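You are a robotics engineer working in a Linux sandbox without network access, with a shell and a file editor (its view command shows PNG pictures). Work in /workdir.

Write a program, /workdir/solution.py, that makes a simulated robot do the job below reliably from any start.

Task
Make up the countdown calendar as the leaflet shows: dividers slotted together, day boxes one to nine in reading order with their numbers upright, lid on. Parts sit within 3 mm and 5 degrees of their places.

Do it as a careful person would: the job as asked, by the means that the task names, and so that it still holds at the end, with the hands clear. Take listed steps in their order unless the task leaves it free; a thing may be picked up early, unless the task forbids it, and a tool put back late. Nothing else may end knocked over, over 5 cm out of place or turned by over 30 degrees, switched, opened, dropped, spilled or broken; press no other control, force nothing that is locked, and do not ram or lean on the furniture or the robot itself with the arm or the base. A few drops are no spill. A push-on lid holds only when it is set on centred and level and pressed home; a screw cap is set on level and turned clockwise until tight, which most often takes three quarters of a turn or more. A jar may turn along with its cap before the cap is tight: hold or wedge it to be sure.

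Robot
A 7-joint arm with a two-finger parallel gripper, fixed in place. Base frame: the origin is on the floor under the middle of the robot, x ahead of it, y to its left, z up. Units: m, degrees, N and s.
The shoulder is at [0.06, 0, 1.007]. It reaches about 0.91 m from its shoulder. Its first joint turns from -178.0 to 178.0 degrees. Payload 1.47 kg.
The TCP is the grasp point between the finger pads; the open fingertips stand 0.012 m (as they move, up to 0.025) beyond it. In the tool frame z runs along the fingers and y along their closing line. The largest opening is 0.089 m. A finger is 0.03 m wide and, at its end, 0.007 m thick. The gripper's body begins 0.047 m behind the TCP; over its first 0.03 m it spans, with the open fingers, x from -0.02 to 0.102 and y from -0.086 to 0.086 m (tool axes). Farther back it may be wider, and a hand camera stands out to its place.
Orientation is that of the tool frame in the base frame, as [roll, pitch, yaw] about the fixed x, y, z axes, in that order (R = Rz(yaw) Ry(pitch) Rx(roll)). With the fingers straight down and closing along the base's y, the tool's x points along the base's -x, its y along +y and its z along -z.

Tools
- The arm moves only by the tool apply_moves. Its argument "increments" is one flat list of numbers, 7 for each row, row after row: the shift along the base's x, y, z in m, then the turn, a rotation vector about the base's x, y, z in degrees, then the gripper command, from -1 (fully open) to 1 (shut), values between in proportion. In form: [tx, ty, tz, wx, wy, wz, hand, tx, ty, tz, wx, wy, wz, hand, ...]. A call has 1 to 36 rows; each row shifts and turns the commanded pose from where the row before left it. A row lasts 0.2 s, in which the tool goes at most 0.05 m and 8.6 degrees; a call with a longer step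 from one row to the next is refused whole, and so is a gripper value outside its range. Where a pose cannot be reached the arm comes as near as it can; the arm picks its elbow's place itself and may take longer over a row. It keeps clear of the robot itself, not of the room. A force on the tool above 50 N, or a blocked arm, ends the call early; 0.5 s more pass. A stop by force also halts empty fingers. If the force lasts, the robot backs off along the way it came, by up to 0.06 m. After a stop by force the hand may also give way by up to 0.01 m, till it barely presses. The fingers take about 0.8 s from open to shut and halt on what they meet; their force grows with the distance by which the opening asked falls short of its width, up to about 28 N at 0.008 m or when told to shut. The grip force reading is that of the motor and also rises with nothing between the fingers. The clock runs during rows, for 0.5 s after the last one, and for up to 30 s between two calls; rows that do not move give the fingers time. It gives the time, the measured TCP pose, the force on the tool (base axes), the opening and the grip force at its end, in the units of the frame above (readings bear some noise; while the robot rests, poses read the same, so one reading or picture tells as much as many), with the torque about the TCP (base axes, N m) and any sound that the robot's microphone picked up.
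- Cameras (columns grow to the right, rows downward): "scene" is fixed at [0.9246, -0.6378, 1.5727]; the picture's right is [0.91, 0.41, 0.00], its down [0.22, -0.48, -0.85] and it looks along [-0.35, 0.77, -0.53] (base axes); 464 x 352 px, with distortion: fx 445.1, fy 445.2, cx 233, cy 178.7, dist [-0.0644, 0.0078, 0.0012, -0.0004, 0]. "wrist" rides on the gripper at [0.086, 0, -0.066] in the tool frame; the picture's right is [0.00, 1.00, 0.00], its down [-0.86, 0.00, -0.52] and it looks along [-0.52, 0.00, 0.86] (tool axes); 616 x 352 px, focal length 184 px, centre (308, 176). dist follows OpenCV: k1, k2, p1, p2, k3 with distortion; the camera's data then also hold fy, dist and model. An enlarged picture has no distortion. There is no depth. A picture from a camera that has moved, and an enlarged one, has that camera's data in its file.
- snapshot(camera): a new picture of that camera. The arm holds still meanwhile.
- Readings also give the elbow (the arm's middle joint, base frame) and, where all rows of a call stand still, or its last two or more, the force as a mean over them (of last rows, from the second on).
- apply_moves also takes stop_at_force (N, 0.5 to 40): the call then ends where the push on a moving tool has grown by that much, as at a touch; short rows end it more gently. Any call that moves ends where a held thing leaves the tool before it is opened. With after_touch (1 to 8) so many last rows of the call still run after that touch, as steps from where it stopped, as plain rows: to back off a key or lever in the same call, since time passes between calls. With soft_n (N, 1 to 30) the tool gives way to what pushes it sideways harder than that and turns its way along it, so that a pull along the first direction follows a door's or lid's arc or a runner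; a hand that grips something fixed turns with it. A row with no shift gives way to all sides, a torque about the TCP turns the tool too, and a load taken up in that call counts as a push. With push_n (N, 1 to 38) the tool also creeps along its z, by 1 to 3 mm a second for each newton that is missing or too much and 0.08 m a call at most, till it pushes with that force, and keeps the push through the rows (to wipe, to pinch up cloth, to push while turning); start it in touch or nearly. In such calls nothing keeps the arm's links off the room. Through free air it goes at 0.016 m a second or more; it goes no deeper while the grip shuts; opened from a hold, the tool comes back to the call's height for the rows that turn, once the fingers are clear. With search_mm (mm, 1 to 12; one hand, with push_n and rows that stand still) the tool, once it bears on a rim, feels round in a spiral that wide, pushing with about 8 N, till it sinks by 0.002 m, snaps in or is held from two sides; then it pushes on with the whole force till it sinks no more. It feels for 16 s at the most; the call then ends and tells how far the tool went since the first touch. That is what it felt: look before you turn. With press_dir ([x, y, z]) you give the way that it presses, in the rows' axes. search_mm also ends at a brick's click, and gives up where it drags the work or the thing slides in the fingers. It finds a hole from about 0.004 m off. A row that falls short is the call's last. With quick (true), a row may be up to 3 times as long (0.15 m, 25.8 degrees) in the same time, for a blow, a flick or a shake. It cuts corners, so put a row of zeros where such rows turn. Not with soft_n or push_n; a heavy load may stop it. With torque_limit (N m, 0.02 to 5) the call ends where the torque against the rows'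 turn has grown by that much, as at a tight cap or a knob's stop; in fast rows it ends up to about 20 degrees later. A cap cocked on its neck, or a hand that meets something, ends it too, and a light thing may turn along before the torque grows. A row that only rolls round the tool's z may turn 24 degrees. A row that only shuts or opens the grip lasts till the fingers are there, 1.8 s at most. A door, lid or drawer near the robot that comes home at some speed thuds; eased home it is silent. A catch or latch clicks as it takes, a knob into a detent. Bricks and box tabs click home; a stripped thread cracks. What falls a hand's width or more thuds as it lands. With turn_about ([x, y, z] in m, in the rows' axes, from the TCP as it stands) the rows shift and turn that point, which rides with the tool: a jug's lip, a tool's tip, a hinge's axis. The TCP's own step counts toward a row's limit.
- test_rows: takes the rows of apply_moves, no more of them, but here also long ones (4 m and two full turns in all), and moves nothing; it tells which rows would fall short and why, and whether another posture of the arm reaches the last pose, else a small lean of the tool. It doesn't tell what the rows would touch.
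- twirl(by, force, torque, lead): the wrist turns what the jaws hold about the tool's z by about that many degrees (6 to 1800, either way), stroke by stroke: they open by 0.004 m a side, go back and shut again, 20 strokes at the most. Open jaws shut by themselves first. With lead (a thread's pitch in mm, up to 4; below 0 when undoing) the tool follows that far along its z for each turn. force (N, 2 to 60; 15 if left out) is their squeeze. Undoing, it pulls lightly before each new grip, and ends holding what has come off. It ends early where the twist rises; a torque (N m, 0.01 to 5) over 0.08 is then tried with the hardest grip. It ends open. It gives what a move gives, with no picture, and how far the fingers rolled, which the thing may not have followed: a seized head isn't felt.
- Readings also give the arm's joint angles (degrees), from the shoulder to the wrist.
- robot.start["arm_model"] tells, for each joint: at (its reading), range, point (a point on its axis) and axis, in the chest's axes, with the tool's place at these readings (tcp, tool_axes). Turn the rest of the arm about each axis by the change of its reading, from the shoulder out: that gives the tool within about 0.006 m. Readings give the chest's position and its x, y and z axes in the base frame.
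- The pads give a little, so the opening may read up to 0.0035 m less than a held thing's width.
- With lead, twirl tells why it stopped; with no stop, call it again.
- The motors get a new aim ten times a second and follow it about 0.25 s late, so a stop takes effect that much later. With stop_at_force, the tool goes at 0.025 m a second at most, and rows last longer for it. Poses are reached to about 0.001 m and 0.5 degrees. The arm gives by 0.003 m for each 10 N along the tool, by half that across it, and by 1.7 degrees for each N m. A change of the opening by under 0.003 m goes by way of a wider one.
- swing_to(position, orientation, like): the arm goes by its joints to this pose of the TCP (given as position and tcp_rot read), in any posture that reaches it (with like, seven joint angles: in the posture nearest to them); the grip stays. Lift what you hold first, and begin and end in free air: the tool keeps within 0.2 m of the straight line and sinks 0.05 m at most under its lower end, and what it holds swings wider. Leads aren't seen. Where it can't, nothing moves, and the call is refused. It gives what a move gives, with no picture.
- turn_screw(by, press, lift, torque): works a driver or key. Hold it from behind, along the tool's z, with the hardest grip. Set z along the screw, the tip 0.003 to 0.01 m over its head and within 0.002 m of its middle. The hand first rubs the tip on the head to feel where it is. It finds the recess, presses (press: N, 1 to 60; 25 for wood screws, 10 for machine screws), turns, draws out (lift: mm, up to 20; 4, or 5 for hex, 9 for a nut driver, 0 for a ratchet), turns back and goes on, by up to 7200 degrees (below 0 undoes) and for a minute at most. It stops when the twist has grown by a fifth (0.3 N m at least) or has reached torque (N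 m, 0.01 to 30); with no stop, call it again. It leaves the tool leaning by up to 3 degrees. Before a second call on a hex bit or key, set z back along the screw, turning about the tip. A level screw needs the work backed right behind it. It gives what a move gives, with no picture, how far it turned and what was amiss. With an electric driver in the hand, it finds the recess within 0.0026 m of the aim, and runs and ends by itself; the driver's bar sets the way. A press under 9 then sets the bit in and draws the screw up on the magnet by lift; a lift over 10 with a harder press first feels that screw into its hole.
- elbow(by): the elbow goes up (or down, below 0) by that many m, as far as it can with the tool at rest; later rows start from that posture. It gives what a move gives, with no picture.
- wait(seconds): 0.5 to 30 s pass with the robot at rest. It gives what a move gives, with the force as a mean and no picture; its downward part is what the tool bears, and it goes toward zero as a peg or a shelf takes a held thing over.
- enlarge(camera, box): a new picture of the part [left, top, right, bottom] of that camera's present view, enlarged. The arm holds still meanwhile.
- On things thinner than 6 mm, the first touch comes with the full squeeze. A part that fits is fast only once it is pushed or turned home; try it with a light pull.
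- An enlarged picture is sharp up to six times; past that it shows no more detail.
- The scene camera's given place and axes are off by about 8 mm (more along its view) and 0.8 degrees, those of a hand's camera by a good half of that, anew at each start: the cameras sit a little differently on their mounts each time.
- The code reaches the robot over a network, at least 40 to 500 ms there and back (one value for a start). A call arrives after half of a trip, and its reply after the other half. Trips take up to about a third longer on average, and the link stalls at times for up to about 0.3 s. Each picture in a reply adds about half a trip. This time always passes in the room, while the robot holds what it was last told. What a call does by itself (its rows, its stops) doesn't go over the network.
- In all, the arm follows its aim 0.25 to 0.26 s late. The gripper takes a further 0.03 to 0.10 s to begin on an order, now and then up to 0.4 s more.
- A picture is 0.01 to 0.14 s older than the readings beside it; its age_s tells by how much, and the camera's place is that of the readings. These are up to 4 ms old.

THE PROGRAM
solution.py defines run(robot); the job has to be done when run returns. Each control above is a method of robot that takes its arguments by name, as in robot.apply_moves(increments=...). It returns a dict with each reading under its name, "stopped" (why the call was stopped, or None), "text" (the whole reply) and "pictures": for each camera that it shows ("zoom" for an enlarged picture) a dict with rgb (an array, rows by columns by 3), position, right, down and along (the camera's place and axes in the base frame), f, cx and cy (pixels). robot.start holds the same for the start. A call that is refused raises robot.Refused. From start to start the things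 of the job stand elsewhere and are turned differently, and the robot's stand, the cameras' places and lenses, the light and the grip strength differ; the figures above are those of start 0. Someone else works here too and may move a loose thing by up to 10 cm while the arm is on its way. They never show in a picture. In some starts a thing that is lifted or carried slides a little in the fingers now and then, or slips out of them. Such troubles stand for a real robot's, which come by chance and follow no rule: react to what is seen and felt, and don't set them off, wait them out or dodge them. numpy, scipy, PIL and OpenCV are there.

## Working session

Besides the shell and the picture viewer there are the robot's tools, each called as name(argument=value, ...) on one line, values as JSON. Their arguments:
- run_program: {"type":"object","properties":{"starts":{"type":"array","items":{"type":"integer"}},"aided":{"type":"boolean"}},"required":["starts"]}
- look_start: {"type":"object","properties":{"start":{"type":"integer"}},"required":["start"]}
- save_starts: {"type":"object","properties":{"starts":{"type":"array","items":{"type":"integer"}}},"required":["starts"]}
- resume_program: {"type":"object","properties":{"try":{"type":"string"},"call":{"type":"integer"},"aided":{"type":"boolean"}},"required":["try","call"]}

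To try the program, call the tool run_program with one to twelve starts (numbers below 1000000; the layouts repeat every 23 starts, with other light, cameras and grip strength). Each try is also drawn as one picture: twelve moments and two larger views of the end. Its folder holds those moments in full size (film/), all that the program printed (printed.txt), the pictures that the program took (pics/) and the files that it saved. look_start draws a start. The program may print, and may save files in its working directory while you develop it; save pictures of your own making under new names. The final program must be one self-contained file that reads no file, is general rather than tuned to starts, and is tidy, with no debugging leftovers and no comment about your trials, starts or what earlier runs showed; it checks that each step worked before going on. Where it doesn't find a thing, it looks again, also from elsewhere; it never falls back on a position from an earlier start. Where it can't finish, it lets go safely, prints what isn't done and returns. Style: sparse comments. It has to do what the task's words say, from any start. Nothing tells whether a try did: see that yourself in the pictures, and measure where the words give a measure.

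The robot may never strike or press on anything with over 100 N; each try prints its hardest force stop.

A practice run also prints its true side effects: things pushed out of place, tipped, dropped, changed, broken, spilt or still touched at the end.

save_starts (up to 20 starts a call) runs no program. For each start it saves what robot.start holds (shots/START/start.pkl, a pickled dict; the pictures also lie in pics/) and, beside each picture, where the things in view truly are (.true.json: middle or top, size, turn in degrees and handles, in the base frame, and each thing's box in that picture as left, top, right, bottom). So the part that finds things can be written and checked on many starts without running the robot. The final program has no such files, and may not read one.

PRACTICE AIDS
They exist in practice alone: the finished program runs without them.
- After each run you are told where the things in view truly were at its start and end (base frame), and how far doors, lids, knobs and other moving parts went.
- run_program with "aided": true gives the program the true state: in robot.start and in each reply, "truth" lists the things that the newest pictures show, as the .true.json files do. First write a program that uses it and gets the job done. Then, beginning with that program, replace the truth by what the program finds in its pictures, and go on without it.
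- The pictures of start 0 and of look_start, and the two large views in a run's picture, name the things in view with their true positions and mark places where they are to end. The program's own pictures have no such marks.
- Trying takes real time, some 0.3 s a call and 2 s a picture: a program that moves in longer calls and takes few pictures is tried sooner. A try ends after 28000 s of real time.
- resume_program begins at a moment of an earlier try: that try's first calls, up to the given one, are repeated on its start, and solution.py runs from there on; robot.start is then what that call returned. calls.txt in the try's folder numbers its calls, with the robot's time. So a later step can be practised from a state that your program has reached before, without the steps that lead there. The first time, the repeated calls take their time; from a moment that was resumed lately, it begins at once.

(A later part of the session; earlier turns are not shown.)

```bash
cd /workdir && cat src/60_parts.py
```

```text
class Setback(Exception):
    """A step went wrong in a way that a new look and a new try can mend."""


# The tool's pose in the part's frame, and the width between the pads.
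Grasp = namedtuple("Grasp", "cost tool width")


def pinch(point, yaw, lean, width):
    """The tool with its fingertips' middle at the point, leaning about the closing line with the camera's side up."""
    R = rz(yaw) @ DOWN @ turn([0, lean, 0])
    return Pose(point - fingertip(width) * R[:, 2], R)


def knob_pinch(base, yaw, lean, width):
    """A grasp of a knob that keeps the fingertips' lower corner just clear of its base."""
    aside = rz(yaw) @ [-0.006 * np.clip(lean / 25, -1, 1), 0, 0.015 * abs(np.sin(np.radians(lean)))]
    return pinch(base + aside, yaw, lean, width)


class Part:
    """A thing to be put into the case.

    seats are its right poses in the case's frame. gates are the heights above the seat at which it enters a narrow
    place, each with the way to keep to there. play tells in which directions it can be caught at a gate, and by how
    much it is shifted then. centre is the point that the fingers close on, with room to spare before they do.
    A tumbled part is one that has fallen and may lie in any attitude, up to a height of tallest; clutter lies round
    it. The hand slants by steepest at most when it grasps."""
    centre, tallest, steepest = np.zeros(3), 0.0, 53

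    def __init__(self, job):
        self.job, self.arm = job, job.arm
        self.near, self.parked, self.tumbled, self.done = None, None, False, False
        self.failed, self.clutter = [], []

    def onward_cost(self, grasp):
        return 22 * (self.job.seat_for(self, grasp.tool.inv(), 0.003) is None)

    def gripped(self, held):
        """The pose in the tool's frame after the pads have centred and squared the part."""
        axis = held.R[:, 2]
        R = turn(np.degrees(np.cross(axis, unit(axis * [1, 0, 1])))) @ held.R
        return Pose(held(self.centre) * [1, 0, 1] - R @ self.centre, R)

    def vantage(self, pose, grasp):
        """Where the hand takes a last look before it grasps."""
        return (pose @ grasp).raised(self.standoff)

    def ways(self, pose, tool):
        """The direction from which the fingers come, and the one in which they lift."""
        back = -tool.R[:, 2] if self.tumbled else pose.R[:, 2]
        return back, unit(back + UP)

    def in_hand(self, held):
        return held

    def thread(self, seat):
        """Lowers the part through its gates. Returns None if it got home, or else the force that stopped it."""
        job, arm = self.job, self.arm
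        goal = job.case @ seat @ job.held.inv()
        legs = []
        for height, way in self.gates:
            lane = goal.moved(job.case.R @ way)
            legs += [(lane.raised(height + 0.003), 0.003, True), (lane.raised(max(height - 0.003, 0.002)), 0.0008, False)]
        legs += [(goal.raised(0.004), 0.0025, False), (goal.raised(-0.005), 0.001, False)]
        for pose, speed, exact in legs:
            if pose.p[2] > arm.aim.p[2] + 0.001 and not exact:
                continue
            push = job.lower(pose, speed, self.force)
            if push is not None:
                # The part may have slid down between the pads, so it can be home while the hand is still high.
                return None if arm.pose.p[2] < goal.p[2] + 0.011 else push
            if exact:
                arm.settle(pose)
        return None

    def caught_side(self, seat, push):
        """The side or corner at which the part bears, in its own frame."""
        job, arm = self.job, self.arm
        depth = (arm.pose @ job.held)(self.shape)[:, 2].min() - arm.pose.p[2]
        torque = arm.torque() - np.cross(depth * UP, push)
        side = (job.case @ seat).inv()(arm.pose.p + np.cross(UP, torque) / push[2]) * (self.play > 0)
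        return np.where(np.abs(side) > 0.45 * np.abs(side).max(), np.sign(side), 0)

    def insert(self, seat):
        for _ in range(3):
            push = self.thread(seat)
            if push is None:
                return True
            self.job.held = self.job.held @ Pose(self.play * self.caught_side(seat, push))
            self.job.go(self.arm.aim.raised(0.004), speed=0.002)
        return False

    def parking_places(self):
        """Lists of poses on the board; first those from which the part comes to stand upright."""
        def badness(R):
            tilt = Pose(R=R).tilt
            return tilt if tilt < 40 else 100 + abs(tilt - 90)

        spots = list(self.job.free_spots(np.linalg.norm(self.shape[0, :2])))
        for R in sorted((DOWN @ turn([0, lean, 0]) @ self.job.held.R for lean in range(-24, 49, 3)), key=badness):
            body = self.shape @ R.T
            rest = Pose(-flat(body.mean(0)) - body[:, 2].min() * UP, R)
            for spot in spots:
                yield [Pose(spot, rz(a)) @ rest for a in range(0, 360, 20)]


class Divider(Part):
    """One that has fallen flat is taken by its long edges, stood on end against the case's wall and grasped anew by
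    its faces. If it can't go in from there, it is first stood across a corner of the case."""
    width, room, standoff, hover, force = CARD_THICK, 0.014, 0.046, 0.012, 3.0
    tallest, steepest = 2 * CARD_HALF + 0.01, 77
    shape = corners(CARD_HALF, CARD_THICK / 2, -CARD_HEIGHT, 0)
    gates = [(CASE_DEPTH, np.zeros(3))]
    play = np.array([0.0012, 0, 0])

    def __init__(self, job, kind, side):
        super().__init__(job)
        self.kind, self.paint, self.name = kind, card_paint(kind, job.white), f"{kind} divider"
        frame = Pose(R=rz(0 if kind == "brown" else 90))
        self.seats = [frame @ Pose([0, side * PITCH / 2, CARD_HEIGHT - CASE_DEPTH], rz(a)) for a in (0, 180)]
        self.blocks = [(self.seats[0] @ CARD_MIDDLE, np.array([CARD_HALF, CARD_THICK / 2, CARD_HEIGHT / 2]))]
        self.home = self.stations = None

    def locate(self):
        """Looks where it was last left, then in the rack, then all over the board."""
        job = self.job
        self.home, self.stations, self.clutter, self.tumbled = None, None, [], True
        if self.near is not None:
            job.check_case()
            pose = self.parked and self.measure(self.parked) or self.search(self.near) or self.search(self.near, 60, 36)
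            if pose:
                return pose
        if job.find_rack({self.kind, "grey"}) and self.kind in job.racked:
            self.tumbled = False
            return job.rack @ Pose([0, RACK_SLOTS[job.racked.index(self.kind)], 0])
        places = [job.board([x, y, 0]) for x in (-0.3, -0.15, 0, 0.15, 0.3) for y in (-0.07, 0.08)]
        for near in sorted(places, key=lambda place: np.linalg.norm(place - (job.rack or job.case).p)):
            pose = self.search(near)
            if pose:
                return pose
        raise Setback(f"the {self.name} was not found")

    def search(self, near, bearing=0, askew=24):
        job = self.job
        middle = flat(near) + (job.board.p[2] + 0.04) * UP
        side = rz(bearing) @ self.arm.outward(middle)
        views = job.look_round(middle + corners(0.115, 0.115, 0, 0), 0.22, side, 120, (askew - 12, askew))
        axis = np.outer([-0.06, 0, 0.06], [1, 0, 0]) + CARD_MIDDLE.p
        racked = rack_blocks(job.rack, ["any"] * 4) if job.rack else []

        def lies_in(blocks, card):
            return all(distance_to(blocks, card(axis[[i]])) < 0.003 for i in range(3))

        cards = find_loose_cards(views, self.kind, job.white, middle + 0.02 * UP) if views else []
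        cards = [card for card in cards if not lies_in(job.blocks, job.case.inv() @ card)]
        for card in sorted(cards, key=lambda card: lies_in(racked, card))[:2]:
            card = self.measure(card)
            if card:
                self.clutter = [block for block in job.clutter(views, card(axis)) if not lies_in([block], card)]
                return card
        return None

    def measure(self, guess):
        job = self.job
        face = guess.R[:, 1] * np.sign(guess.R[2, 1])
        side = unit(flat(face) + 0.2 * self.arm.outward(guess.p))
        views = job.look_round(guess(self.shape), 0.2, side, 70, (24, 36))
        card, support = fit_loose_card(views, guess, self.kind, job.white) if views else (None, 0)
        if support < 0.5:
            return None
        job.peak = card(self.shape)[:, 2].max()
        return card

    def face_pinches(self, leans, places, depth, rolls=(0,)):
        for yaw, lean, along, roll in product((0, 180), leans, places, rolls):
            tool = Pose(R=turn([roll, 0, 0])) @ pinch(np.array([along, 0, -depth]), yaw, lean, self.width)
            yield Grasp(abs(lean) + 1500 * min(abs(along), 0.005 + abs(along) / 3) + 2 * abs(roll), tool, self.width)

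    def edge_pinches(self, places):
        for face, yaw, lean, along in product((90, -90), (0, 180), range(-30, 41, 10), places):
            for depth in (0.008, 0.005, 0.002):
                tool = Pose(R=turn([face, 0, 0])) @ pinch(np.array([along, 0, -depth]), yaw, lean, CARD_HEIGHT)
                yield Grasp(0.3 * abs(lean) + 300 * abs(along) + 2000 * (0.008 - depth), CARD_MIDDLE @ tool, CARD_HEIGHT)

    def grasps(self):
        if not self.tumbled:
            yield from self.face_pinches(range(0, 36, 5), (0, -0.006, 0.006), 0.02, (0, -4, 4))
            return
        places = np.arange(-3, 4) * 0.015
        over = CARD_MIDDLE @ Pose(R=turn([180, 0, 0])) @ CARD_MIDDLE.inv()
        for grasp in self.face_pinches((-25, *range(-20, 51, 10)), (*places, -0.006, 0.006), 0.015, (0, -12, 12)):
            yield from (grasp, grasp._replace(tool=over @ grasp.tool))
        yield from self.edge_pinches(places)

    def find_stations(self):
        """Lists of poses to set the divider down in, each with the cost of getting from there to its seat."""
        job = self.job
        across_corner = [job.case @ Pose(R=rz(a)) @ Pose([0, 0.052, CARD_HEIGHT], rz(b))
                         for a, b in product((45, 135, 225, 315), (0, 180))]
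        wall = Pose([0, LINER_IN, -LINER_DROP], turn([-5.5, 0, 0]))
        upright = wall @ Pose((CARD_HALF - CASE_DEPTH + LINER_DROP) * UP, turn([0, 90, 0]))
        on_end = [job.case @ Pose(R=rz(a)) @ upright @ Pose(R=turn([b, 0, 0]) @ rz(c)) @ CARD_MIDDLE.inv()
                  for a, b, c in product((0, 90, 180, 270), (0, 180), (0, 180))]

        def within_reach(leans, places):
            tools = [grasp.tool for grasp in self.face_pinches(leans, places, 0.015)]
            return [pose for pose in on_end if any(job.can_grasp(self, pose @ tool, self.width) for tool in tools)]

        return [(40, across_corner), (60, within_reach((-20, -25), [0])), (90, within_reach((40, 50), (-0.03, 0.03)))]

    def onward_cost(self, grasp):
        job, held = self.job, grasp.tool.inv()
        if job.seat_for(self, held, 0.003):
            return 0
        self.stations = self.stations or self.find_stations()
        for cost, poses in self.stations:
            tool = job.parking_tool(poses, held, grasp.width + self.room + 0.002)
            if tool:
                return cost + 0.5 * slant(-tool.R[:, 2])
        return np.inf

    def vantage(self, pose, grasp):
        """The camera stays over the divider, so that it doesn't see an end face."""
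        if self.tumbled:
            return pose @ grasp @ Pose(-self.standoff * UP)
        tool = super().vantage(pose, grasp)
        along = pose.inv()((tool @ self.arm.mount).p)[0]
        return tool.moved((np.clip(along, -0.058, 0.058) - along) * pose.R[:, 0])

    def ways(self, pose, tool):
        return super().ways(pose, tool)[0], UP

    def confirm(self, pose):
        if self.tumbled:
            return pose
        view = self.arm.look(pose(self.shape), 20)
        pose, support = fit_card(view, pose, self.paint)
        ends = [card_end(view, pose, side, 0.0015, self.paint).weight[0] for side in (1, -1)]
        self.home = pose
        return pose if support > 0.5 and min(ends) > 0.5 else None

    def gripped(self, held):
        axis = held.R[:, np.abs(held.R[1]).argmax()]
        R = turn(np.degrees(np.cross(axis * np.sign(axis[1]), [0, 1, 0]))) @ held.R
        return Pose((held @ CARD_MIDDLE).p * [1, 0, 1], R) @ CARD_MIDDLE.inv()

    def parking_places(self):
        if self.home and self.job.seat_for(self, self.job.held):
            yield [self.home]
        yield from (poses for _, poses in self.find_stations())

    def seated(self, seat):
        return self.job.lies_flush(seat, 5)


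class DayBox(Part):
    width, room, standoff, hover, force = 2 * KNOB_RADIUS, 0.015, 0.040, 0.012, 2.5
    shape = corners(BOX_HALF, BOX_HALF, -BOX_HEIGHT, 0)
    surroundings = corners(0.05, 0.05, -0.02, 0)
    centre = KNOB_AT + 0.006 * UP
    play = np.array([0.0008, 0.0008, 0])

    def __init__(self, job, number):
        super().__init__(job)
        self.paint, self.name = BoxPaint(number, job.white), f"day box {number}"
        cell = np.array([(number - 1) % 3 - 1, 1 - (number - 1) // 3, 0])
        self.seat = Pose(PITCH * cell + (BOX_HEIGHT - CASE_DEPTH) * UP)
        self.gates = [(CASE_DEPTH - LINER_DROP, -0.001 * cell)] * int(cell.any()) + [(CARD_HEIGHT, 0.0004 * cell)]
        self.blocks = [(self.seat @ Pose(BOX_MIDDLE), np.array([BOX_HALF, BOX_HALF, BOX_HEIGHT / 2])),
                       (self.seat @ Pose(self.centre), np.array([KNOB_RADIUS, KNOB_RADIUS, KNOB_HEIGHT / 2]))]
        self.view = None

    @property
    def seats(self):
        """A tumbled box has to be set down the right way up and found anew before it can go in."""
        return [] if self.tumbled else [self.seat]

    def gripped(self, held):
        return held if self.tumbled else super().gripped(held)

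    def spot(self, views, count):
        plan = Plan(self.job.board @ Pose([0, 0.07, BOX_HEIGHT - 0.004]), 0.56, 0.28, 0.0025)
        return [point + 0.004 * UP for score, point in spot_box(views, self.paint, plan, count) if score > 0.12]

    def places(self):
        yield from self.spot(self.job.overview, 2) if self.near is None else [self.near]
        yield from self.spot(self.job.look_over(), 5)

    def upright_box(self, view, near):
        pose, support = find_box(view, self.paint, near, 0.025)
        self.view, self.tumbled = view, False
        return pose if support > 0.55 and number_by_colour(view, pose, self.job.white) == self.paint.number else None

    def any_box(self, view, near):
        """A box in any attitude, looked at from three sides that the case doesn't hide."""
        job, paint = self.job, BoxPaint(self.paint.number, self.job.white, 0.91)
        (score, near), = spot_box([view], paint, Plan(Pose(near), 0.09, 0.09, 0.002), 1)
        if score < 0.12:
            return None
        away = max((job.case.R @ rz(a)[:, 0] for a in (0, 90, 180, 270)), key=lambda way: way @ (near - job.case.p))
        views = job.look_round(near + self.surroundings, 0.18, away, 80)
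        if not views:
            return None
        pose, support = find_tumbled_box(views, paint, near, job.white, job.case)
        for view in views:
            upright = self.upright_box(view, pose(BOX_MIDDLE) - BOX_MIDDLE if support > 0.5 else near)
            if upright and fit_box(views, upright, paint, knob=False)[1] > support - 0.1:
                return upright
        self.tumbled = True
        return pose if support > 0.5 else None

    def locate(self):
        untouched = self.near is None
        for near in self.places():
            view = self.job.look_at(near + self.surroundings, 0.18)
            pose = view and (untouched and self.upright_box(view, near) or self.any_box(view, near))
            if pose:
                return pose
        raise Setback(f"{self.name} was not found")

    def grasps(self):
        for yaw in range(0, 360, 15):
            for lean in (0, 6, 12, 18, 24, 30, 36, 42, -10, -20):
                cost = 1.5 * abs(lean) + 0.1 * abs(wrap(yaw, 90))
                yield Grasp(cost, knob_pinch(KNOB_AT + 0.002 * UP, yaw, lean, self.width), self.width)
        if self.tumbled:
            yield from self.righting_grasps()

    def righting_grasps(self):
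        def awkward(lean):
            """The hand can lean further with its camera on the upper side."""
            return 0.1 * abs(lean) + max(abs(lean) - (80 if lean > 0 else 55), 0)

        for yaw, lean in product(range(0, 360, 15), (50, 60, 70, 80, 90, -40, -50, -60, -70, -80, -90)):
            yield Grasp(85 + awkward(lean), knob_pinch(0.002 * UP, yaw, lean, self.width), self.width)
        for yaw, lean, shift in product(range(0, 360, 90), range(-170, 181, 10), (0, 0.009, -0.009)):
            tool = pinch(BOX_MIDDLE + shift * UP, yaw, lean, 2 * BOX_HALF)
            yield Grasp(70 + awkward(lean) + 1000 * abs(shift), tool.moved(-0.005 * tool.R[:, 2]), 2 * BOX_HALF)
        for yaw, lean in product((0, 180), range(0, 360, 15)):
            tool = Pose(R=turn([90, 0, 0])) @ pinch(np.zeros(3), yaw, lean, BOX_HEIGHT)
            yield Grasp(170 + abs(wrap(lean, 90)), tool.moved(BOX_MIDDLE - 0.01 * tool.R[:, 2]), BOX_HEIGHT)

    def confirm(self, pose):
        if self.tumbled:
            return pose
        view = self.arm.look(pose(self.shape), 20)
        alone, support = fit_box([view], pose, self.paint, (4, 4, 2, 2, 2, 4))
        both, agreement = fit_box([view, self.view], alone, self.paint, reaches=(0.0015, 0.001, 0.0007))
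        return both if min(support, agreement) > 0.5 else None

    def in_hand(self, held):
        tool = self.arm.pose
        view = self.arm.look((tool @ held)(self.shape), 20)
        best = (None, 0.45)
        for slide, pitch, spin in [(0, 0, 0), (4, 0, 0), (0, 12, 0), (0, -12, 0), (0, 0, 12), (0, 0, -12)]:
            start = held.moved([0, 0, slide / 1000], [0, pitch, spin])
            pose, support = fit_box([view], tool @ self.gripped(start), self.paint, (2, 0.3, 2, 0.4, 4, 4), axes=tool.R)
            if support > best[1]:
                best = (tool.inv() @ pose, support)
            if support > 0.75:
                break
        return best[0]

    def seated(self, seat):
        view = self.arm.look(seat(self.shape), 20)
        pose, support = fit_box([view], seat, self.paint, (2, 2, 1, 1, 1, 2), (0.002, 0.0012, 0.001),
                                hidden=lambda points: points[:, 2] < seat.p[2] - 0.003)
        if number_by_colour(view, pose, self.job.white) != self.paint.number:
            return False
        if support > 0.3 and np.linalg.norm(pose.p - seat.p) < 0.003:
            return True
        return self.job.lies_flush(seat @ Pose(KNOB_AT + KNOB_HEIGHT * UP), 4)


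class Lid(Part):
    name = "lid"
    width, room, standoff, hover, force = 2 * LID_KNOB_RADIUS, 0.019, 0.065, 0.05, 2.5
    shape = corners(LID_HALF, LID_HALF, -LID_THICK, 0)
    centre = 0.014 * UP
    seats = [Pose((LID_THICK - LINER_DROP) * UP, rz(a)) for a in (0, 90, 180, 270)]
    blocks = []
    view = None

    def on_case(self, point):
        return np.abs(self.job.case.inv()(point)[:2]).max() < RIM_OUT

    def spot(self, views):
        job = self.job
        found = [spot_lid(view, job.board.raised(LID_THICK), 0.5, 0.26, job.white, job.case) for view in views]
        return [pose.p for score, pose in sorted(found, key=lambda f: -f[0]) if score > 0.15]

    def places(self):
        if self.near is not None:
            yield self.near
        yield from self.spot(self.job.look_over())
        yield self.job.case.p

    def locate(self):
        job = self.job
        for near in self.places():
            near = flat(near) + (job.case if self.on_case(near) else job.board.raised(LID_THICK)).p[2] * UP
            self.view = job.look_at(near + corners(0.11, 0.11, 0, 0), 0.26)
            if self.view is None:
                continue
            score, pose = spot_lid(self.view, Pose(near), 0.04, 0.04, job.white)
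            pose = self.measure([self.view], pose)
            if score > 0.2 and pose is not None:
                return pose
        raise Setback("the lid was not found")

    def measure(self, views, pose):
        pose, knob, edges = fit_lid(views, pose, self.job.white)
        if knob > 0.6 and edges > 0.4:
            return pose
        # The edges of a lid that lies askew on the case don't stand out from the rim.
        return Pose(pose.p, self.job.case.R) if knob > 0.6 and self.on_case(pose.p) else None

    def grasps(self):
        for yaw in range(45, 360, 90):
            for lean in (0, 6, 12, 18, 24, 30, 36):
                yield Grasp(1.5 * lean, knob_pinch(0.006 * UP, yaw, lean, self.width), self.width)

    def confirm(self, pose):
        return self.measure([self.arm.look(), self.view], pose)

    def insert(self, seat):
        """Dips one corner into the case, slides it into the case's corner and lays the lid down."""
        job, arm = self.job, self.arm
        goal = job.case @ seat
        low = unit(flat((goal @ job.held.inv()).R[:, 1]))
        dip = 2.5 * np.cross(UP, low)
        start = goal.moved(-0.005 * low, dip).raised(LINER_DROP) @ job.held.inv()
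        if job.lower(start.raised(0.014), 0.004, self.force) is not None:
            return False
        arm.settle(start.raised(0.014))
        if job.lower(start.raised(-0.004), 0.0008, self.force) is None:
            return False
        touch = arm.pose.p[2] - start.p[2]
        arm.settle(start.raised(touch + 0.0013), 0.0005)
        for shift in (0.0084, -0.0012):
            job.go(arm.aim.moved(shift * low), speed=0.001, rest=1)
        level = goal.moved(0.0022 * low).raised(touch) @ job.held.inv()
        if job.lower(level.raised(0.003), 0.0005, self.force) is None:
            job.lower(level.raised(-0.004), 0.0008, self.force)
        return arm.pose.p[2] < level.p[2] + 0.002

    def seated(self, seat):
        return self.job.lies_flush(seat.raised(LID_KNOB_HEIGHT), 12)
```

```bash
cd /workdir && cat src/70_job.py
```

```text
RELEASE = 0.0045


def distance_to(blocks, points):
    """The least distance from these points to any of the blocks; negative inside one."""
    least = np.inf
    for pose, half in blocks:
        q = np.abs((points - pose.p) @ pose.R) - half
        least = min(least, (np.linalg.norm(np.maximum(q, 0), axis=1) + np.minimum(q.max(1), 0)).min())
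    return least


def wall_blocks():
    wall = Pose([0, (RIM_OUT + RIM_IN) / 2, -CASE_HEIGHT / 2]), np.array([RIM_OUT, (RIM_OUT - RIM_IN) / 2, CASE_HEIGHT / 2])
    liner = Pose([0, (RIM_IN + LINER_IN) / 2, -CASE_HEIGHT / 2 - LINER_DROP]), np.array([RIM_IN, 0.002, CASE_HEIGHT / 2])
    return [(Pose(R=rz(a)) @ pose, half) for pose, half in (wall, liner) for a in (0, 90, 180, 270)]


class Job:
    def __init__(self, robot):
        self.robot, self.arm = robot, Arm(robot)
        self.board = self.case = self.rack = self.white = None
        self.part = self.grasp = self.held = None
        self.overview, self.racked = [], []
        self.blocks, self.peak = wall_blocks(), 0.0

    # Moving

    def clear_height(self, tools):
        """How high the TCP has to be for the hand and its load to pass over everything, turned as in these poses."""
        points = HAND if self.held is None else np.vstack([HAND, self.held(self.part.shape)])
        sag = max(-(points @ tool.R[2]).min() for tool in tools)
        return max(self.board.p[2] + CASE_HEIGHT, self.peak) + 0.019 + max(sag, 0.026)

    def check_hold(self):
        if self.held is not None and self.arm.opening < 0.5 * self.grasp.width:
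            part, below = self.part, flat((self.arm.pose @ self.held).p)
            self.held, self.peak = None, self.board.p[2] + part.tallest
            part.near = below + (self.board.p[2] - part.shape[:, 2].min()) * UP
            raise Setback(f"the {part.name} slipped out of the fingers")

    def try_go(self, goal, **options):
        arm = self.arm
        for _ in range(2):
            arrived = arm.move(goal, **options)
            if arrived or "left the tool" not in arm.stopped:
                break
            arm.move(rest=3)
            self.check_hold()
        self.check_hold()
        return arrived

    def go(self, goal, **options):
        if not self.try_go(goal, **options):
            raise Setback(f"a move was stopped: {self.arm.stopped}")

    def unwind(self, goal):
        """Brings the arm into a posture from which it can reach the goal, high over the board's front."""
        arm = self.arm
        flange = flat(arm.shoulder) + 0.4 * arm.outward(goal.p) + (self.board.p[2] + 0.26 + arm.WRIST_BACK) * UP
        self.try_go(arm.aim.raised(max(flange[2] - arm.WRIST_BACK - arm.aim.p[2], 0)), speed=0.02)
        self.try_go(Pose(flange + arm.WRIST_BACK * arm.aim.R[:, 2], arm.aim.R), speed=0.02, rest=1)
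        try:
            arm.swing(Pose(flange + arm.WRIST_BACK * goal.R[:, 2], goal.R))
        except self.robot.Refused as refusal:
            raise Setback(refusal)
        self.check_hold()

    def travel(self, goal, height=0.0, grip=None):
        """Up, across and down."""
        arm = self.arm
        height = max(height, self.clear_height(arm.path_to(goal, 1, 15)))
        pace = dict(grip=grip, rest=1) if self.held is None else dict(speed=0.03, spin=6.0, rest=1)
        if arm.aim.p[2] < height - 0.003:
            self.go(arm.aim.raised(height - arm.aim.p[2]), speed=0.02)
        above = goal.raised(max(height - goal.p[2], 0))
        if not self.try_go(above, **pace):
            self.unwind(above)
            self.go(above, **pace)
        arm.raise_elbow()
        if goal.p[2] < height - 0.001:
            self.go(goal, speed=0.005, stop_at_force=6)

    def look_at(self, points, distance, side=np.zeros(3), slants=(12, 24)):
        """A picture of these points from above and a little to one side, or None if the arm can't get there."""
        ways = [turn(angle * rz(a)[:, 0])[:, 2] for angle in slants for a in range(0, 360, 45)]
        eyes = [(0.5 * slant(way) + 200 * extra - 200 * way @ side, points.mean(0) + (distance + extra) * way)
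                for way in ways for extra in (0, 0.06, 0.12)]
        pose = self.arm.viewpoint(points, eyes, self.clear_height)
        if pose is None:
            return None
        self.travel(pose, grip=SHUT)
        return self.arm.look(points)

    def look_round(self, points, distance, side, apart, slants=(12, 24)):
        """Pictures from this side and from this many degrees to its left and right; none unless there are two."""
        views = [self.look_at(points, distance, rz(a) @ side, slants) for a in (-apart, 0, apart)]
        views = [view for view in views if view is not None]
        return views if len(views) > 1 else []

    # Finding the work

    def find_board(self):
        arm, start = self.arm, self.robot.start["pictures"]
        views = [View(start["scene"]), arm.view(start["wrist"])]
        level = arm.shoulder[2] - 0.26
        self.board, share = find_board(views, level, arm.shoulder)
        for swing in (-40, 0, 40, 80):
            if share > 0.25:
                return
            eye = flat(arm.shoulder) + 0.4 * rz(swing)[:, 0] + (level + 0.36) * UP
            arm.move(hand_pose(eye, swing - 180, -20 * rz(swing)[:, 1]), rest=1)
            views.append(arm.look())
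            self.board, share = find_board(views, level, arm.shoulder)
        if share < 0.15:
            raise Trouble("the project board was not found")

    def look_over(self):
        """Three pictures along the board."""
        arm, board = self.arm, self.board
        R = hand_pose(board.p, board.yaw - 90, 25 * board.R[:, 0]).R
        stations = sorted((board([x, 0.06, 0.35]) for x in (-0.28, 0.28)), key=lambda p: np.linalg.norm(p - arm.aim.p))
        self.overview = []
        for eye in (stations[0], np.mean(stations, 0), stations[1]):
            pose = Pose(eye - R @ arm.mount.p, R)
            while not arm.reaches(pose) and np.linalg.norm(flat(pose.p - arm.shoulder)) > 0.4:
                pose = pose.moved(-0.01 * arm.outward(pose.p))
            self.travel(pose, grip=SHUT)
            self.overview.append(arm.look())
        return self.overview

    def spot_case(self, heights):
        near = self.board.raised(CASE_HEIGHT)
        score, case = spot_case(self.overview[1], near, 0.17, range(0, 90, 3), heights)
        for view, x in zip(self.overview[::2], (1, -1)):
            if score < 0.09:
                below = Pose(flat(view.cam.p) + near.p[2] * UP, near.R)
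                score, case = max((score, case), spot_case(view, below, 0.17, range(0, 90, 3), heights), key=lambda f: f[0])
        if score < 0.06:
            raise Setback("the case was not found")
        return case

    def calibrate(self):
        """Learns where the hand camera truly sits by looking at the case's rim with the hand turned many ways."""
        arm = self.arm
        self.board, _ = find_board(self.look_over(), self.board.p[2], arm.shoulder)
        case = self.spot_case(np.arange(-0.04, 0.041, 0.01))
        views = []
        for roll, height, lean, ahead in ((0, 0.16, 0, 0.04), (60, 0.14, -18, -0.03), (140, 0.10, 0, 0.02),
                                          (60, 0.09, 0, 0.02), (-60, 0.14, -18, -0.03), (-140, 0.10, 0, 0.02)):
            frame = rz(heading(arm.outward(case.p)) - 180 - roll)
            pose = hand_pose(case.p + frame @ [ahead, 0, height], heading(frame[:, 0]), lean * frame[:, 1])
            while not arm.reaches(pose) and np.linalg.norm(flat(pose.p - arm.shoulder)) > 0.5:
                pose = pose.moved(-0.01 * arm.outward(pose.p))
            self.travel(pose)
            views.append(arm.look(case(corners(0.1, 0.1, 0, 0))))
        mount, case, error = calibrate(views + self.overview, arm.mount, case)
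        if error > 0.4:
            raise Setback("the pictures of the case do not agree")
        arm.mount, self.case, self.white = mount, case, rim_white(views, case)
        self.board, _ = find_board(self.overview, case.p[2] - CASE_HEIGHT, arm.shoulder)

    def find_label(self):
        """Turns the case's frame so that the label is at its front."""
        arm = self.arm
        walls = [self.case @ Pose(R=rz(a)) for a in (0, 90, 180, 270)]
        shares = []
        for wall in sorted(walls, key=lambda wall: -wall.R[:, 1] @ arm.outward(wall.p)):
            points = wall(corners(RIM_OUT, 0, -CASE_HEIGHT, 0) + [0, -RIM_OUT, 0])
            eyes = [(200 * abs(x) + 100 * z, wall([x, -RIM_OUT - y, z]))
                    for x in (0, -0.06, 0.06) for y, z in ((0.10, 0.16), (0.07, 0.18), (0.10, 0.24))]
            pose = arm.viewpoint(points, eyes, self.clear_height)
            if pose is not None:
                self.travel(pose)
                shares.append((label_share(arm.look(points), wall, self.white), wall))
                if shares[-1][0] > 0.55:
                    break
        share, wall = max(shares, key=lambda s: s[0], default=(0, None))
        if share < 0.3:
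            raise Setback("the case's label was not found")
        self.case = wall

    def find_case(self):
        """Finds the case anew after it has been moved."""
        self.look_over()
        case = self.spot_case([0])
        view = self.look_at(case(corners(0.1, 0.1, 0, 0)), 0.24)
        if view is None:
            raise Setback("the case is out of reach")
        case, support = fit_case(view, spot_case(view, case, 0.02, (-3, -1, 1, 3), [0])[1])
        if support < 0.4:
            raise Setback("the case was not found")
        self.case = case
        self.find_label()

    def check_case(self):
        view = self.look_at(self.case(corners(0.1, 0.1, 0, 0)), 0.24)
        case, support = fit_case(view, self.case) if view else (None, 0)
        if support < 0.4:
            self.find_case()
        else:
            self.case = case

    def find_rack(self, expected):
        """Finds the rack by the dividers in it, and notes the kind in each slot. Returns whether it was found."""
        rack = self.rack
        for _ in range(4):
            if rack is None:
                _, rack = max((spot_rack(view, self.board, self.white, self.case) for view in self.overview),
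                              key=lambda f: f[0])
            view = self.look_at(rack(corners(0.09, 0.085, 0, 0)), 0.22)
            if view is not None:
                _, near = spot_rack(view, self.board, self.white, self.case)
                rack, kinds, worth = fit_rack(view, near, self.white, expected)
                if worth > 0.5 and view.inside(view.project(rack(corners(0.082, 0.062, 0, 0)))).all():
                    self.rack, self.racked = rack, kinds
                    return True
                if worth > 0.5:
                    continue
            rack = None
            self.look_over()
        return False

    def clutter(self, views, points):
        """Blocks for the board, the case's floor, the rack, and the boxes that the views show beside these points."""
        blocks = [(self.board.raised(-0.013), np.array([*BOARD_HALF, 0.01])),
                  (self.case.raised(-CASE_DEPTH - 0.013), np.array([RIM_IN, RIM_IN, 0.01]))]
        blocks += rack_blocks(self.rack, self.racked) if self.rack else []
        plan = Plan(Pose(flat(points.mean(0)) + (self.board.p[2] + BOX_HEIGHT - 0.004) * UP), 0.18, 0.18, 0.0025)
        for number in BOX_TINTS:
            (score, point), = spot_box(views, BoxPaint(number, self.white), plan, 1)
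            if score > 0.3 and np.linalg.norm((points - point)[:, :2], axis=1).min() > 0.033:
                blocks.append((Pose(point - 0.008 * UP), np.array([0.028, 0.028, 0.02])))
        return blocks

    # Planning

    def clearance(self, tool, opening):
        points = tool(hand_points(opening))
        body = tool(HAND[HAND[:, 2] < -0.04])
        return min(distance_to(self.blocks, self.case.inv()(points)), points[:, 2].min() - self.board.p[2] + BOARD_THICK,
                   body[:, 2].min() - self.board.p[2] - BOX_HEIGHT - KNOB_HEIGHT)

    def trespass(self, tool):
        """How far the hand reaches past the board's ends, or into the room behind it where the leaflet leans."""
        x, y, z = self.board.inv()(tool(HAND)).T
        behind = (y - BOARD_HALF[1] - 0.05 - 0.5 * z)[np.abs(x) < 0.35]
        return max(behind.max(initial=0), np.abs(x).max() - BOARD_HALF[0] - 0.19)

    def can_work(self, tool, opening):
        return self.arm.reaches(tool) and self.arm.reaches(tool.raised(0.07)) and self.clearance(tool, opening) > 0.0015

    def can_grasp(self, part, tool, width):
        return slant(-tool.R[:, 2]) < part.steepest and self.can_work(tool, width + part.room + 0.002)

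    def seat_for(self, part, held, margin=0.0):
        """A seat that the part can be put into as it is held, or None."""
        tools = [(seat, self.case @ seat @ held.inv()) for seat in part.seats]
        tools.sort(key=lambda t: abs(self.arm.roll(t[1])))
        return next((seat for seat, tool in tools if self.can_work(tool, part.width + RELEASE + margin)), None)

    def parking_tool(self, poses, held, opening):
        """The easiest pose of the hand that brings what it holds to one of these poses, or None."""
        tools = [pose @ held.inv() for pose in poses]
        tools = sorted((tool for tool in tools if tool.R[2, 2] < 0), key=lambda tool: abs(self.arm.roll(tool)))
        return next((tool for tool in tools if self.can_work(tool, opening) and self.trespass(tool) < 0.01), None)

    def choose_grasp(self, part, pose):
        def first_cost(grasp):
            tool = pose @ grasp.tool
            tried = sum(np.all(np.abs(step(tool, failed)) < [0.01] * 3 + [20] * 3) for failed in part.failed)
            return grasp.cost + 0.03 * abs(self.arm.roll(tool)) + 120 * tried

        best = (np.inf, None)
        grasps = (grasp for grasp in part.grasps() if slant(-pose.R @ grasp.tool.R[:, 2]) < part.steepest)
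        for cost, grasp in sorted(((first_cost(grasp), grasp) for grasp in grasps), key=lambda option: option[0]):
            if cost >= best[0]:
                break
            tool = pose @ grasp.tool
            if self.can_grasp(part, tool, grasp.width):
                overlap = max(0.002 - distance_to(part.clutter, tool(hand_points(grasp.width + part.room))), 0)
                cost += 1500 * self.trespass(tool) + 40 * (overlap > 0) + 5000 * overlap
                if cost < best[0]:
                    best = min(best, (cost + part.onward_cost(grasp), grasp), key=lambda option: option[0])
        if best[1] is None:
            raise Setback(f"the {part.name} cannot be reached where it lies")
        return best[1]

    # Handling

    def pick(self, part):
        arm = self.arm
        pose = part.locate()
        part.near, part.parked = pose.p, None
        grasp = self.choose_grasp(part, pose)
        vantage = part.vantage(pose, grasp.tool)
        self.travel(vantage, grip=grip_for(grasp.width + part.room))
        arm.settle(vantage, 0.0015)
        pose = part.confirm(pose)
        if pose is None:
            raise Setback(f"the {part.name} is no longer where it was seen")
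        goal = pose @ grasp.tool
        back, lift = part.ways(pose, goal)
        above = goal.moved(0.55 * part.standoff * back)
        part.failed.append(goal)
        self.go(above, speed=0.005, stop_at_force=4)
        arm.settle(above)
        if arm.move(goal, speed=0.002, stop_at_force=3):
            arm.settle(goal, 0.001)
        elif not arm.is_at(goal, 0.003, 3):
            raise Setback(f"the fingers met something on their way to the {part.name}")
        arm.set_grip(SHUT)
        if abs(arm.opening - grasp.width) > min(0.003, 0.6 * grasp.width):
            self.let_go()
            raise Setback(f"the grasp of the {part.name} failed")
        part.failed.pop()
        self.part, self.grasp, self.held, self.peak = part, grasp, part.gripped(arm.pose.inv() @ pose), 0.0
        self.go(arm.aim.moved(0.02 * lift), speed=0.004, stop_at_force=12)

    def let_go(self, room=RELEASE):
        self.held = None
        self.arm.move(grip=grip_for(self.arm.opening + room), rest=2)
        self.try_go(self.arm.aim.raised(0.012), speed=0.004)
        self.try_go(self.arm.aim.raised(0.035), speed=0.02, rest=1)

    def sight(self, part):
        """Hovers over the part's seat and measures the case and the part in the hand. Returns the seat."""
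        arm = self.arm
        for _ in range(4):
            seat = self.seat_for(part, self.held)
            if seat is None:
                return None
            hover = (self.case @ seat @ self.held.inv()).raised(part.hover - seat.p[2] - part.shape[:, 2].min())
            if np.linalg.norm(flat(hover.p - arm.aim.p)) > 0.01:
                self.travel(hover, hover.p[2])
            self.go(hover, speed=0.01, rest=1)
            case, support = fit_case(arm.look(), self.case)
            if support < 0.4:
                self.find_case()
                continue
            self.case = case
            held = part.in_hand(self.held)
            self.go(None, rest=1)
            if held is None:
                return None
            self.held = held
            if self.seat_for(part, held) is seat:
                return seat
        return None

    def lower(self, goal, speed, force):
        """Lowers the held part to the goal. Returns the force on it if it comes to bear on something, or None."""
        arm = self.arm
        for _ in range(5):
            if self.try_go(goal, speed=speed, stop_at_force=force):
                return None
            if arm.stopped == arm.FELL_SHORT:
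                raise Setback(arm.stopped)
            arm.move(arm.aim.raised(-0.0008), rest=5)
            self.check_hold()
            push = np.array(arm.reading["mean force"])
            if push[2] > 1.0 + 0.4 * np.linalg.norm(push[:2]):
                return push
            goal = goal.moved(0.00015 * flat(push))
        return None

    def lies_flush(self, top, force):
        """Presses the shut fingertips on the origin of a level frame, and tells whether they come to rest there."""
        arm = self.arm
        tools = [top @ knob_pinch(np.zeros(3), yaw, lean, 0) for lean in (0, 8, 16, 24, 32) for yaw in (0, 90, 180, 270)]
        tools = [tool for tool in tools if arm.reaches(tool) and arm.reaches(tool.raised(0.07))]
        if not tools:
            raise Setback("the case is out of reach")
        tool = min(tools, key=lambda tool: 20 * np.linalg.norm(hand_angles(tool)[1]) + abs(arm.roll(tool) - arm.present_roll))
        self.travel(tool.raised(0.03), grip=SHUT)
        if self.lower(tool.raised(0.008), 0.004, force) is None:
            self.lower(tool.raised(-0.004 - 0.0003 * force), 0.0008, force)
        height = arm.pose.p[2] - tool.p[2]
        self.go(arm.aim.raised(0.02), speed=0.005)
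        return -0.0035 < height < 0.001

    def place(self, part):
        """Puts the held part into its seat and returns that seat's pose."""
        for _ in range(3):
            seat = self.sight(part)
            if seat is None:
                break
            if part.insert(seat):
                self.let_go()
                return self.case @ seat
        self.put_aside()
        raise Setback(f"the {part.name} has to be grasped anew")

    def free_spots(self, radius):
        """Bare places on the board within easy reach, best first."""
        plan = Plan(self.board, *BOARD_HALF, 0.004)
        pictures = [plan.of(view) for view in self.overview]
        colours = tint(np.vstack([image[valid] for image, valid in pictures]))
        paint = Paint(np.median(colours[colours[:, 0] - self.white[0] < -0.15], 0), 0.2)
        bare = sum(valid * (paint(image) - 0.6) for image, valid in pictures) > 0
        room = cv2.distanceTransform(np.pad(bare, 1).astype(np.uint8), cv2.DIST_L2, 3)[1:-1, 1:-1] * plan.step
        span = np.linalg.norm((plan.points - self.arm.shoulder)[..., :2], axis=-1)
        way = np.linalg.norm(plan.points - self.arm.aim.p, axis=-1)
        score = np.minimum(room, radius + 0.015) - 0.5 * np.maximum(np.abs(span - 0.48) - 0.1, 0) - 0.02 * way
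        for _ in range(8):
            _, where = best_pixel(score)
            yield plan.point(*where)
            cv2.circle(score, where, 8, -1, -1)

    def put_aside(self):
        part, held = self.part, self.held
        for poses in part.parking_places():
            tool = self.parking_tool(poses, held, self.grasp.width + part.room)
            if tool is None:
                continue
            self.travel(tool.raised(0.06))
            if self.lower(tool.raised(0.024), 0.005, 4) is None:
                self.arm.settle(tool.raised(0.024))
                self.lower(tool.raised(-0.012), 0.0015, 3)
                self.go(self.arm.aim.raised(0.0007), rest=1)
                part.parked = self.arm.pose @ held
                body = part.parked(part.shape)
                part.near = flat(body.mean(0)) + (self.board.p[2] - part.shape[:, 2].min()) * UP
                self.peak = body[:, 2].max()
                self.let_go(part.room)
                return
        raise Trouble(f"there is no room to set the {part.name} down")

    def install(self, part):
        """Returns whether the part ends in its seat."""
        for _ in range(8):
            try:
                if self.held is None:
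                    self.pick(part)
                seat = self.place(part)
                part.near = seat.p
                if part.seated(seat):
                    self.blocks += part.blocks
                    return True
                print(f"the {part.name} does not sit right")
            except Setback as setback:
                print(setback)
        if self.held is not None:
            self.put_aside()
        return False

    def prepare(self):
        self.find_board()
        self.arm.trespass = self.trespass
        for stage in (self.calibrate, self.find_label):
            for tries_left in (2, 1, 0):
                try:
                    stage()
                    break
                except Setback as setback:
                    if not tries_left:
                        raise Trouble(setback)

    def withdraw(self):
        """Sets down whatever is still held, and lifts the hand clear."""
        arm = self.arm
        if self.held is not None:
            self.held = None
            arm.move(arm.aim.raised(self.board.p[2] - arm.aim.p[2]), speed=0.003, stop_at_force=3)
            self.let_go()
        if self.board is not None:
            arm.move(arm.aim.raised(max(self.board.p[2] + 0.24 - arm.aim.p[2], 0)), speed=0.02, rest=1)


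def run(robot):
    job = Job(robot)
    missing = "everything"
    try:
        job.prepare()
        stages = [[Divider(job, kind, side) for side in (1, -1)] for kind in ("brown", "grey")]
        stages += [[DayBox(job, number) for number in range(1, 10)], [Lid(job)]]
        for parts in stages:
            for part in parts * 2:
                missing = ", ".join(p.name for stage in stages for p in stage if not p.done)
                part.done = part.done or job.install(part)
            if not all(part.done for part in parts):
                break
        missing = ", ".join(p.name for stage in stages for p in stage if not p.done)
    except (Trouble, Setback, robot.Refused) as trouble:
        print(trouble)
    job.withdraw()
    print(f"Not done: {missing}." if missing else "The calendar is made up.")
```

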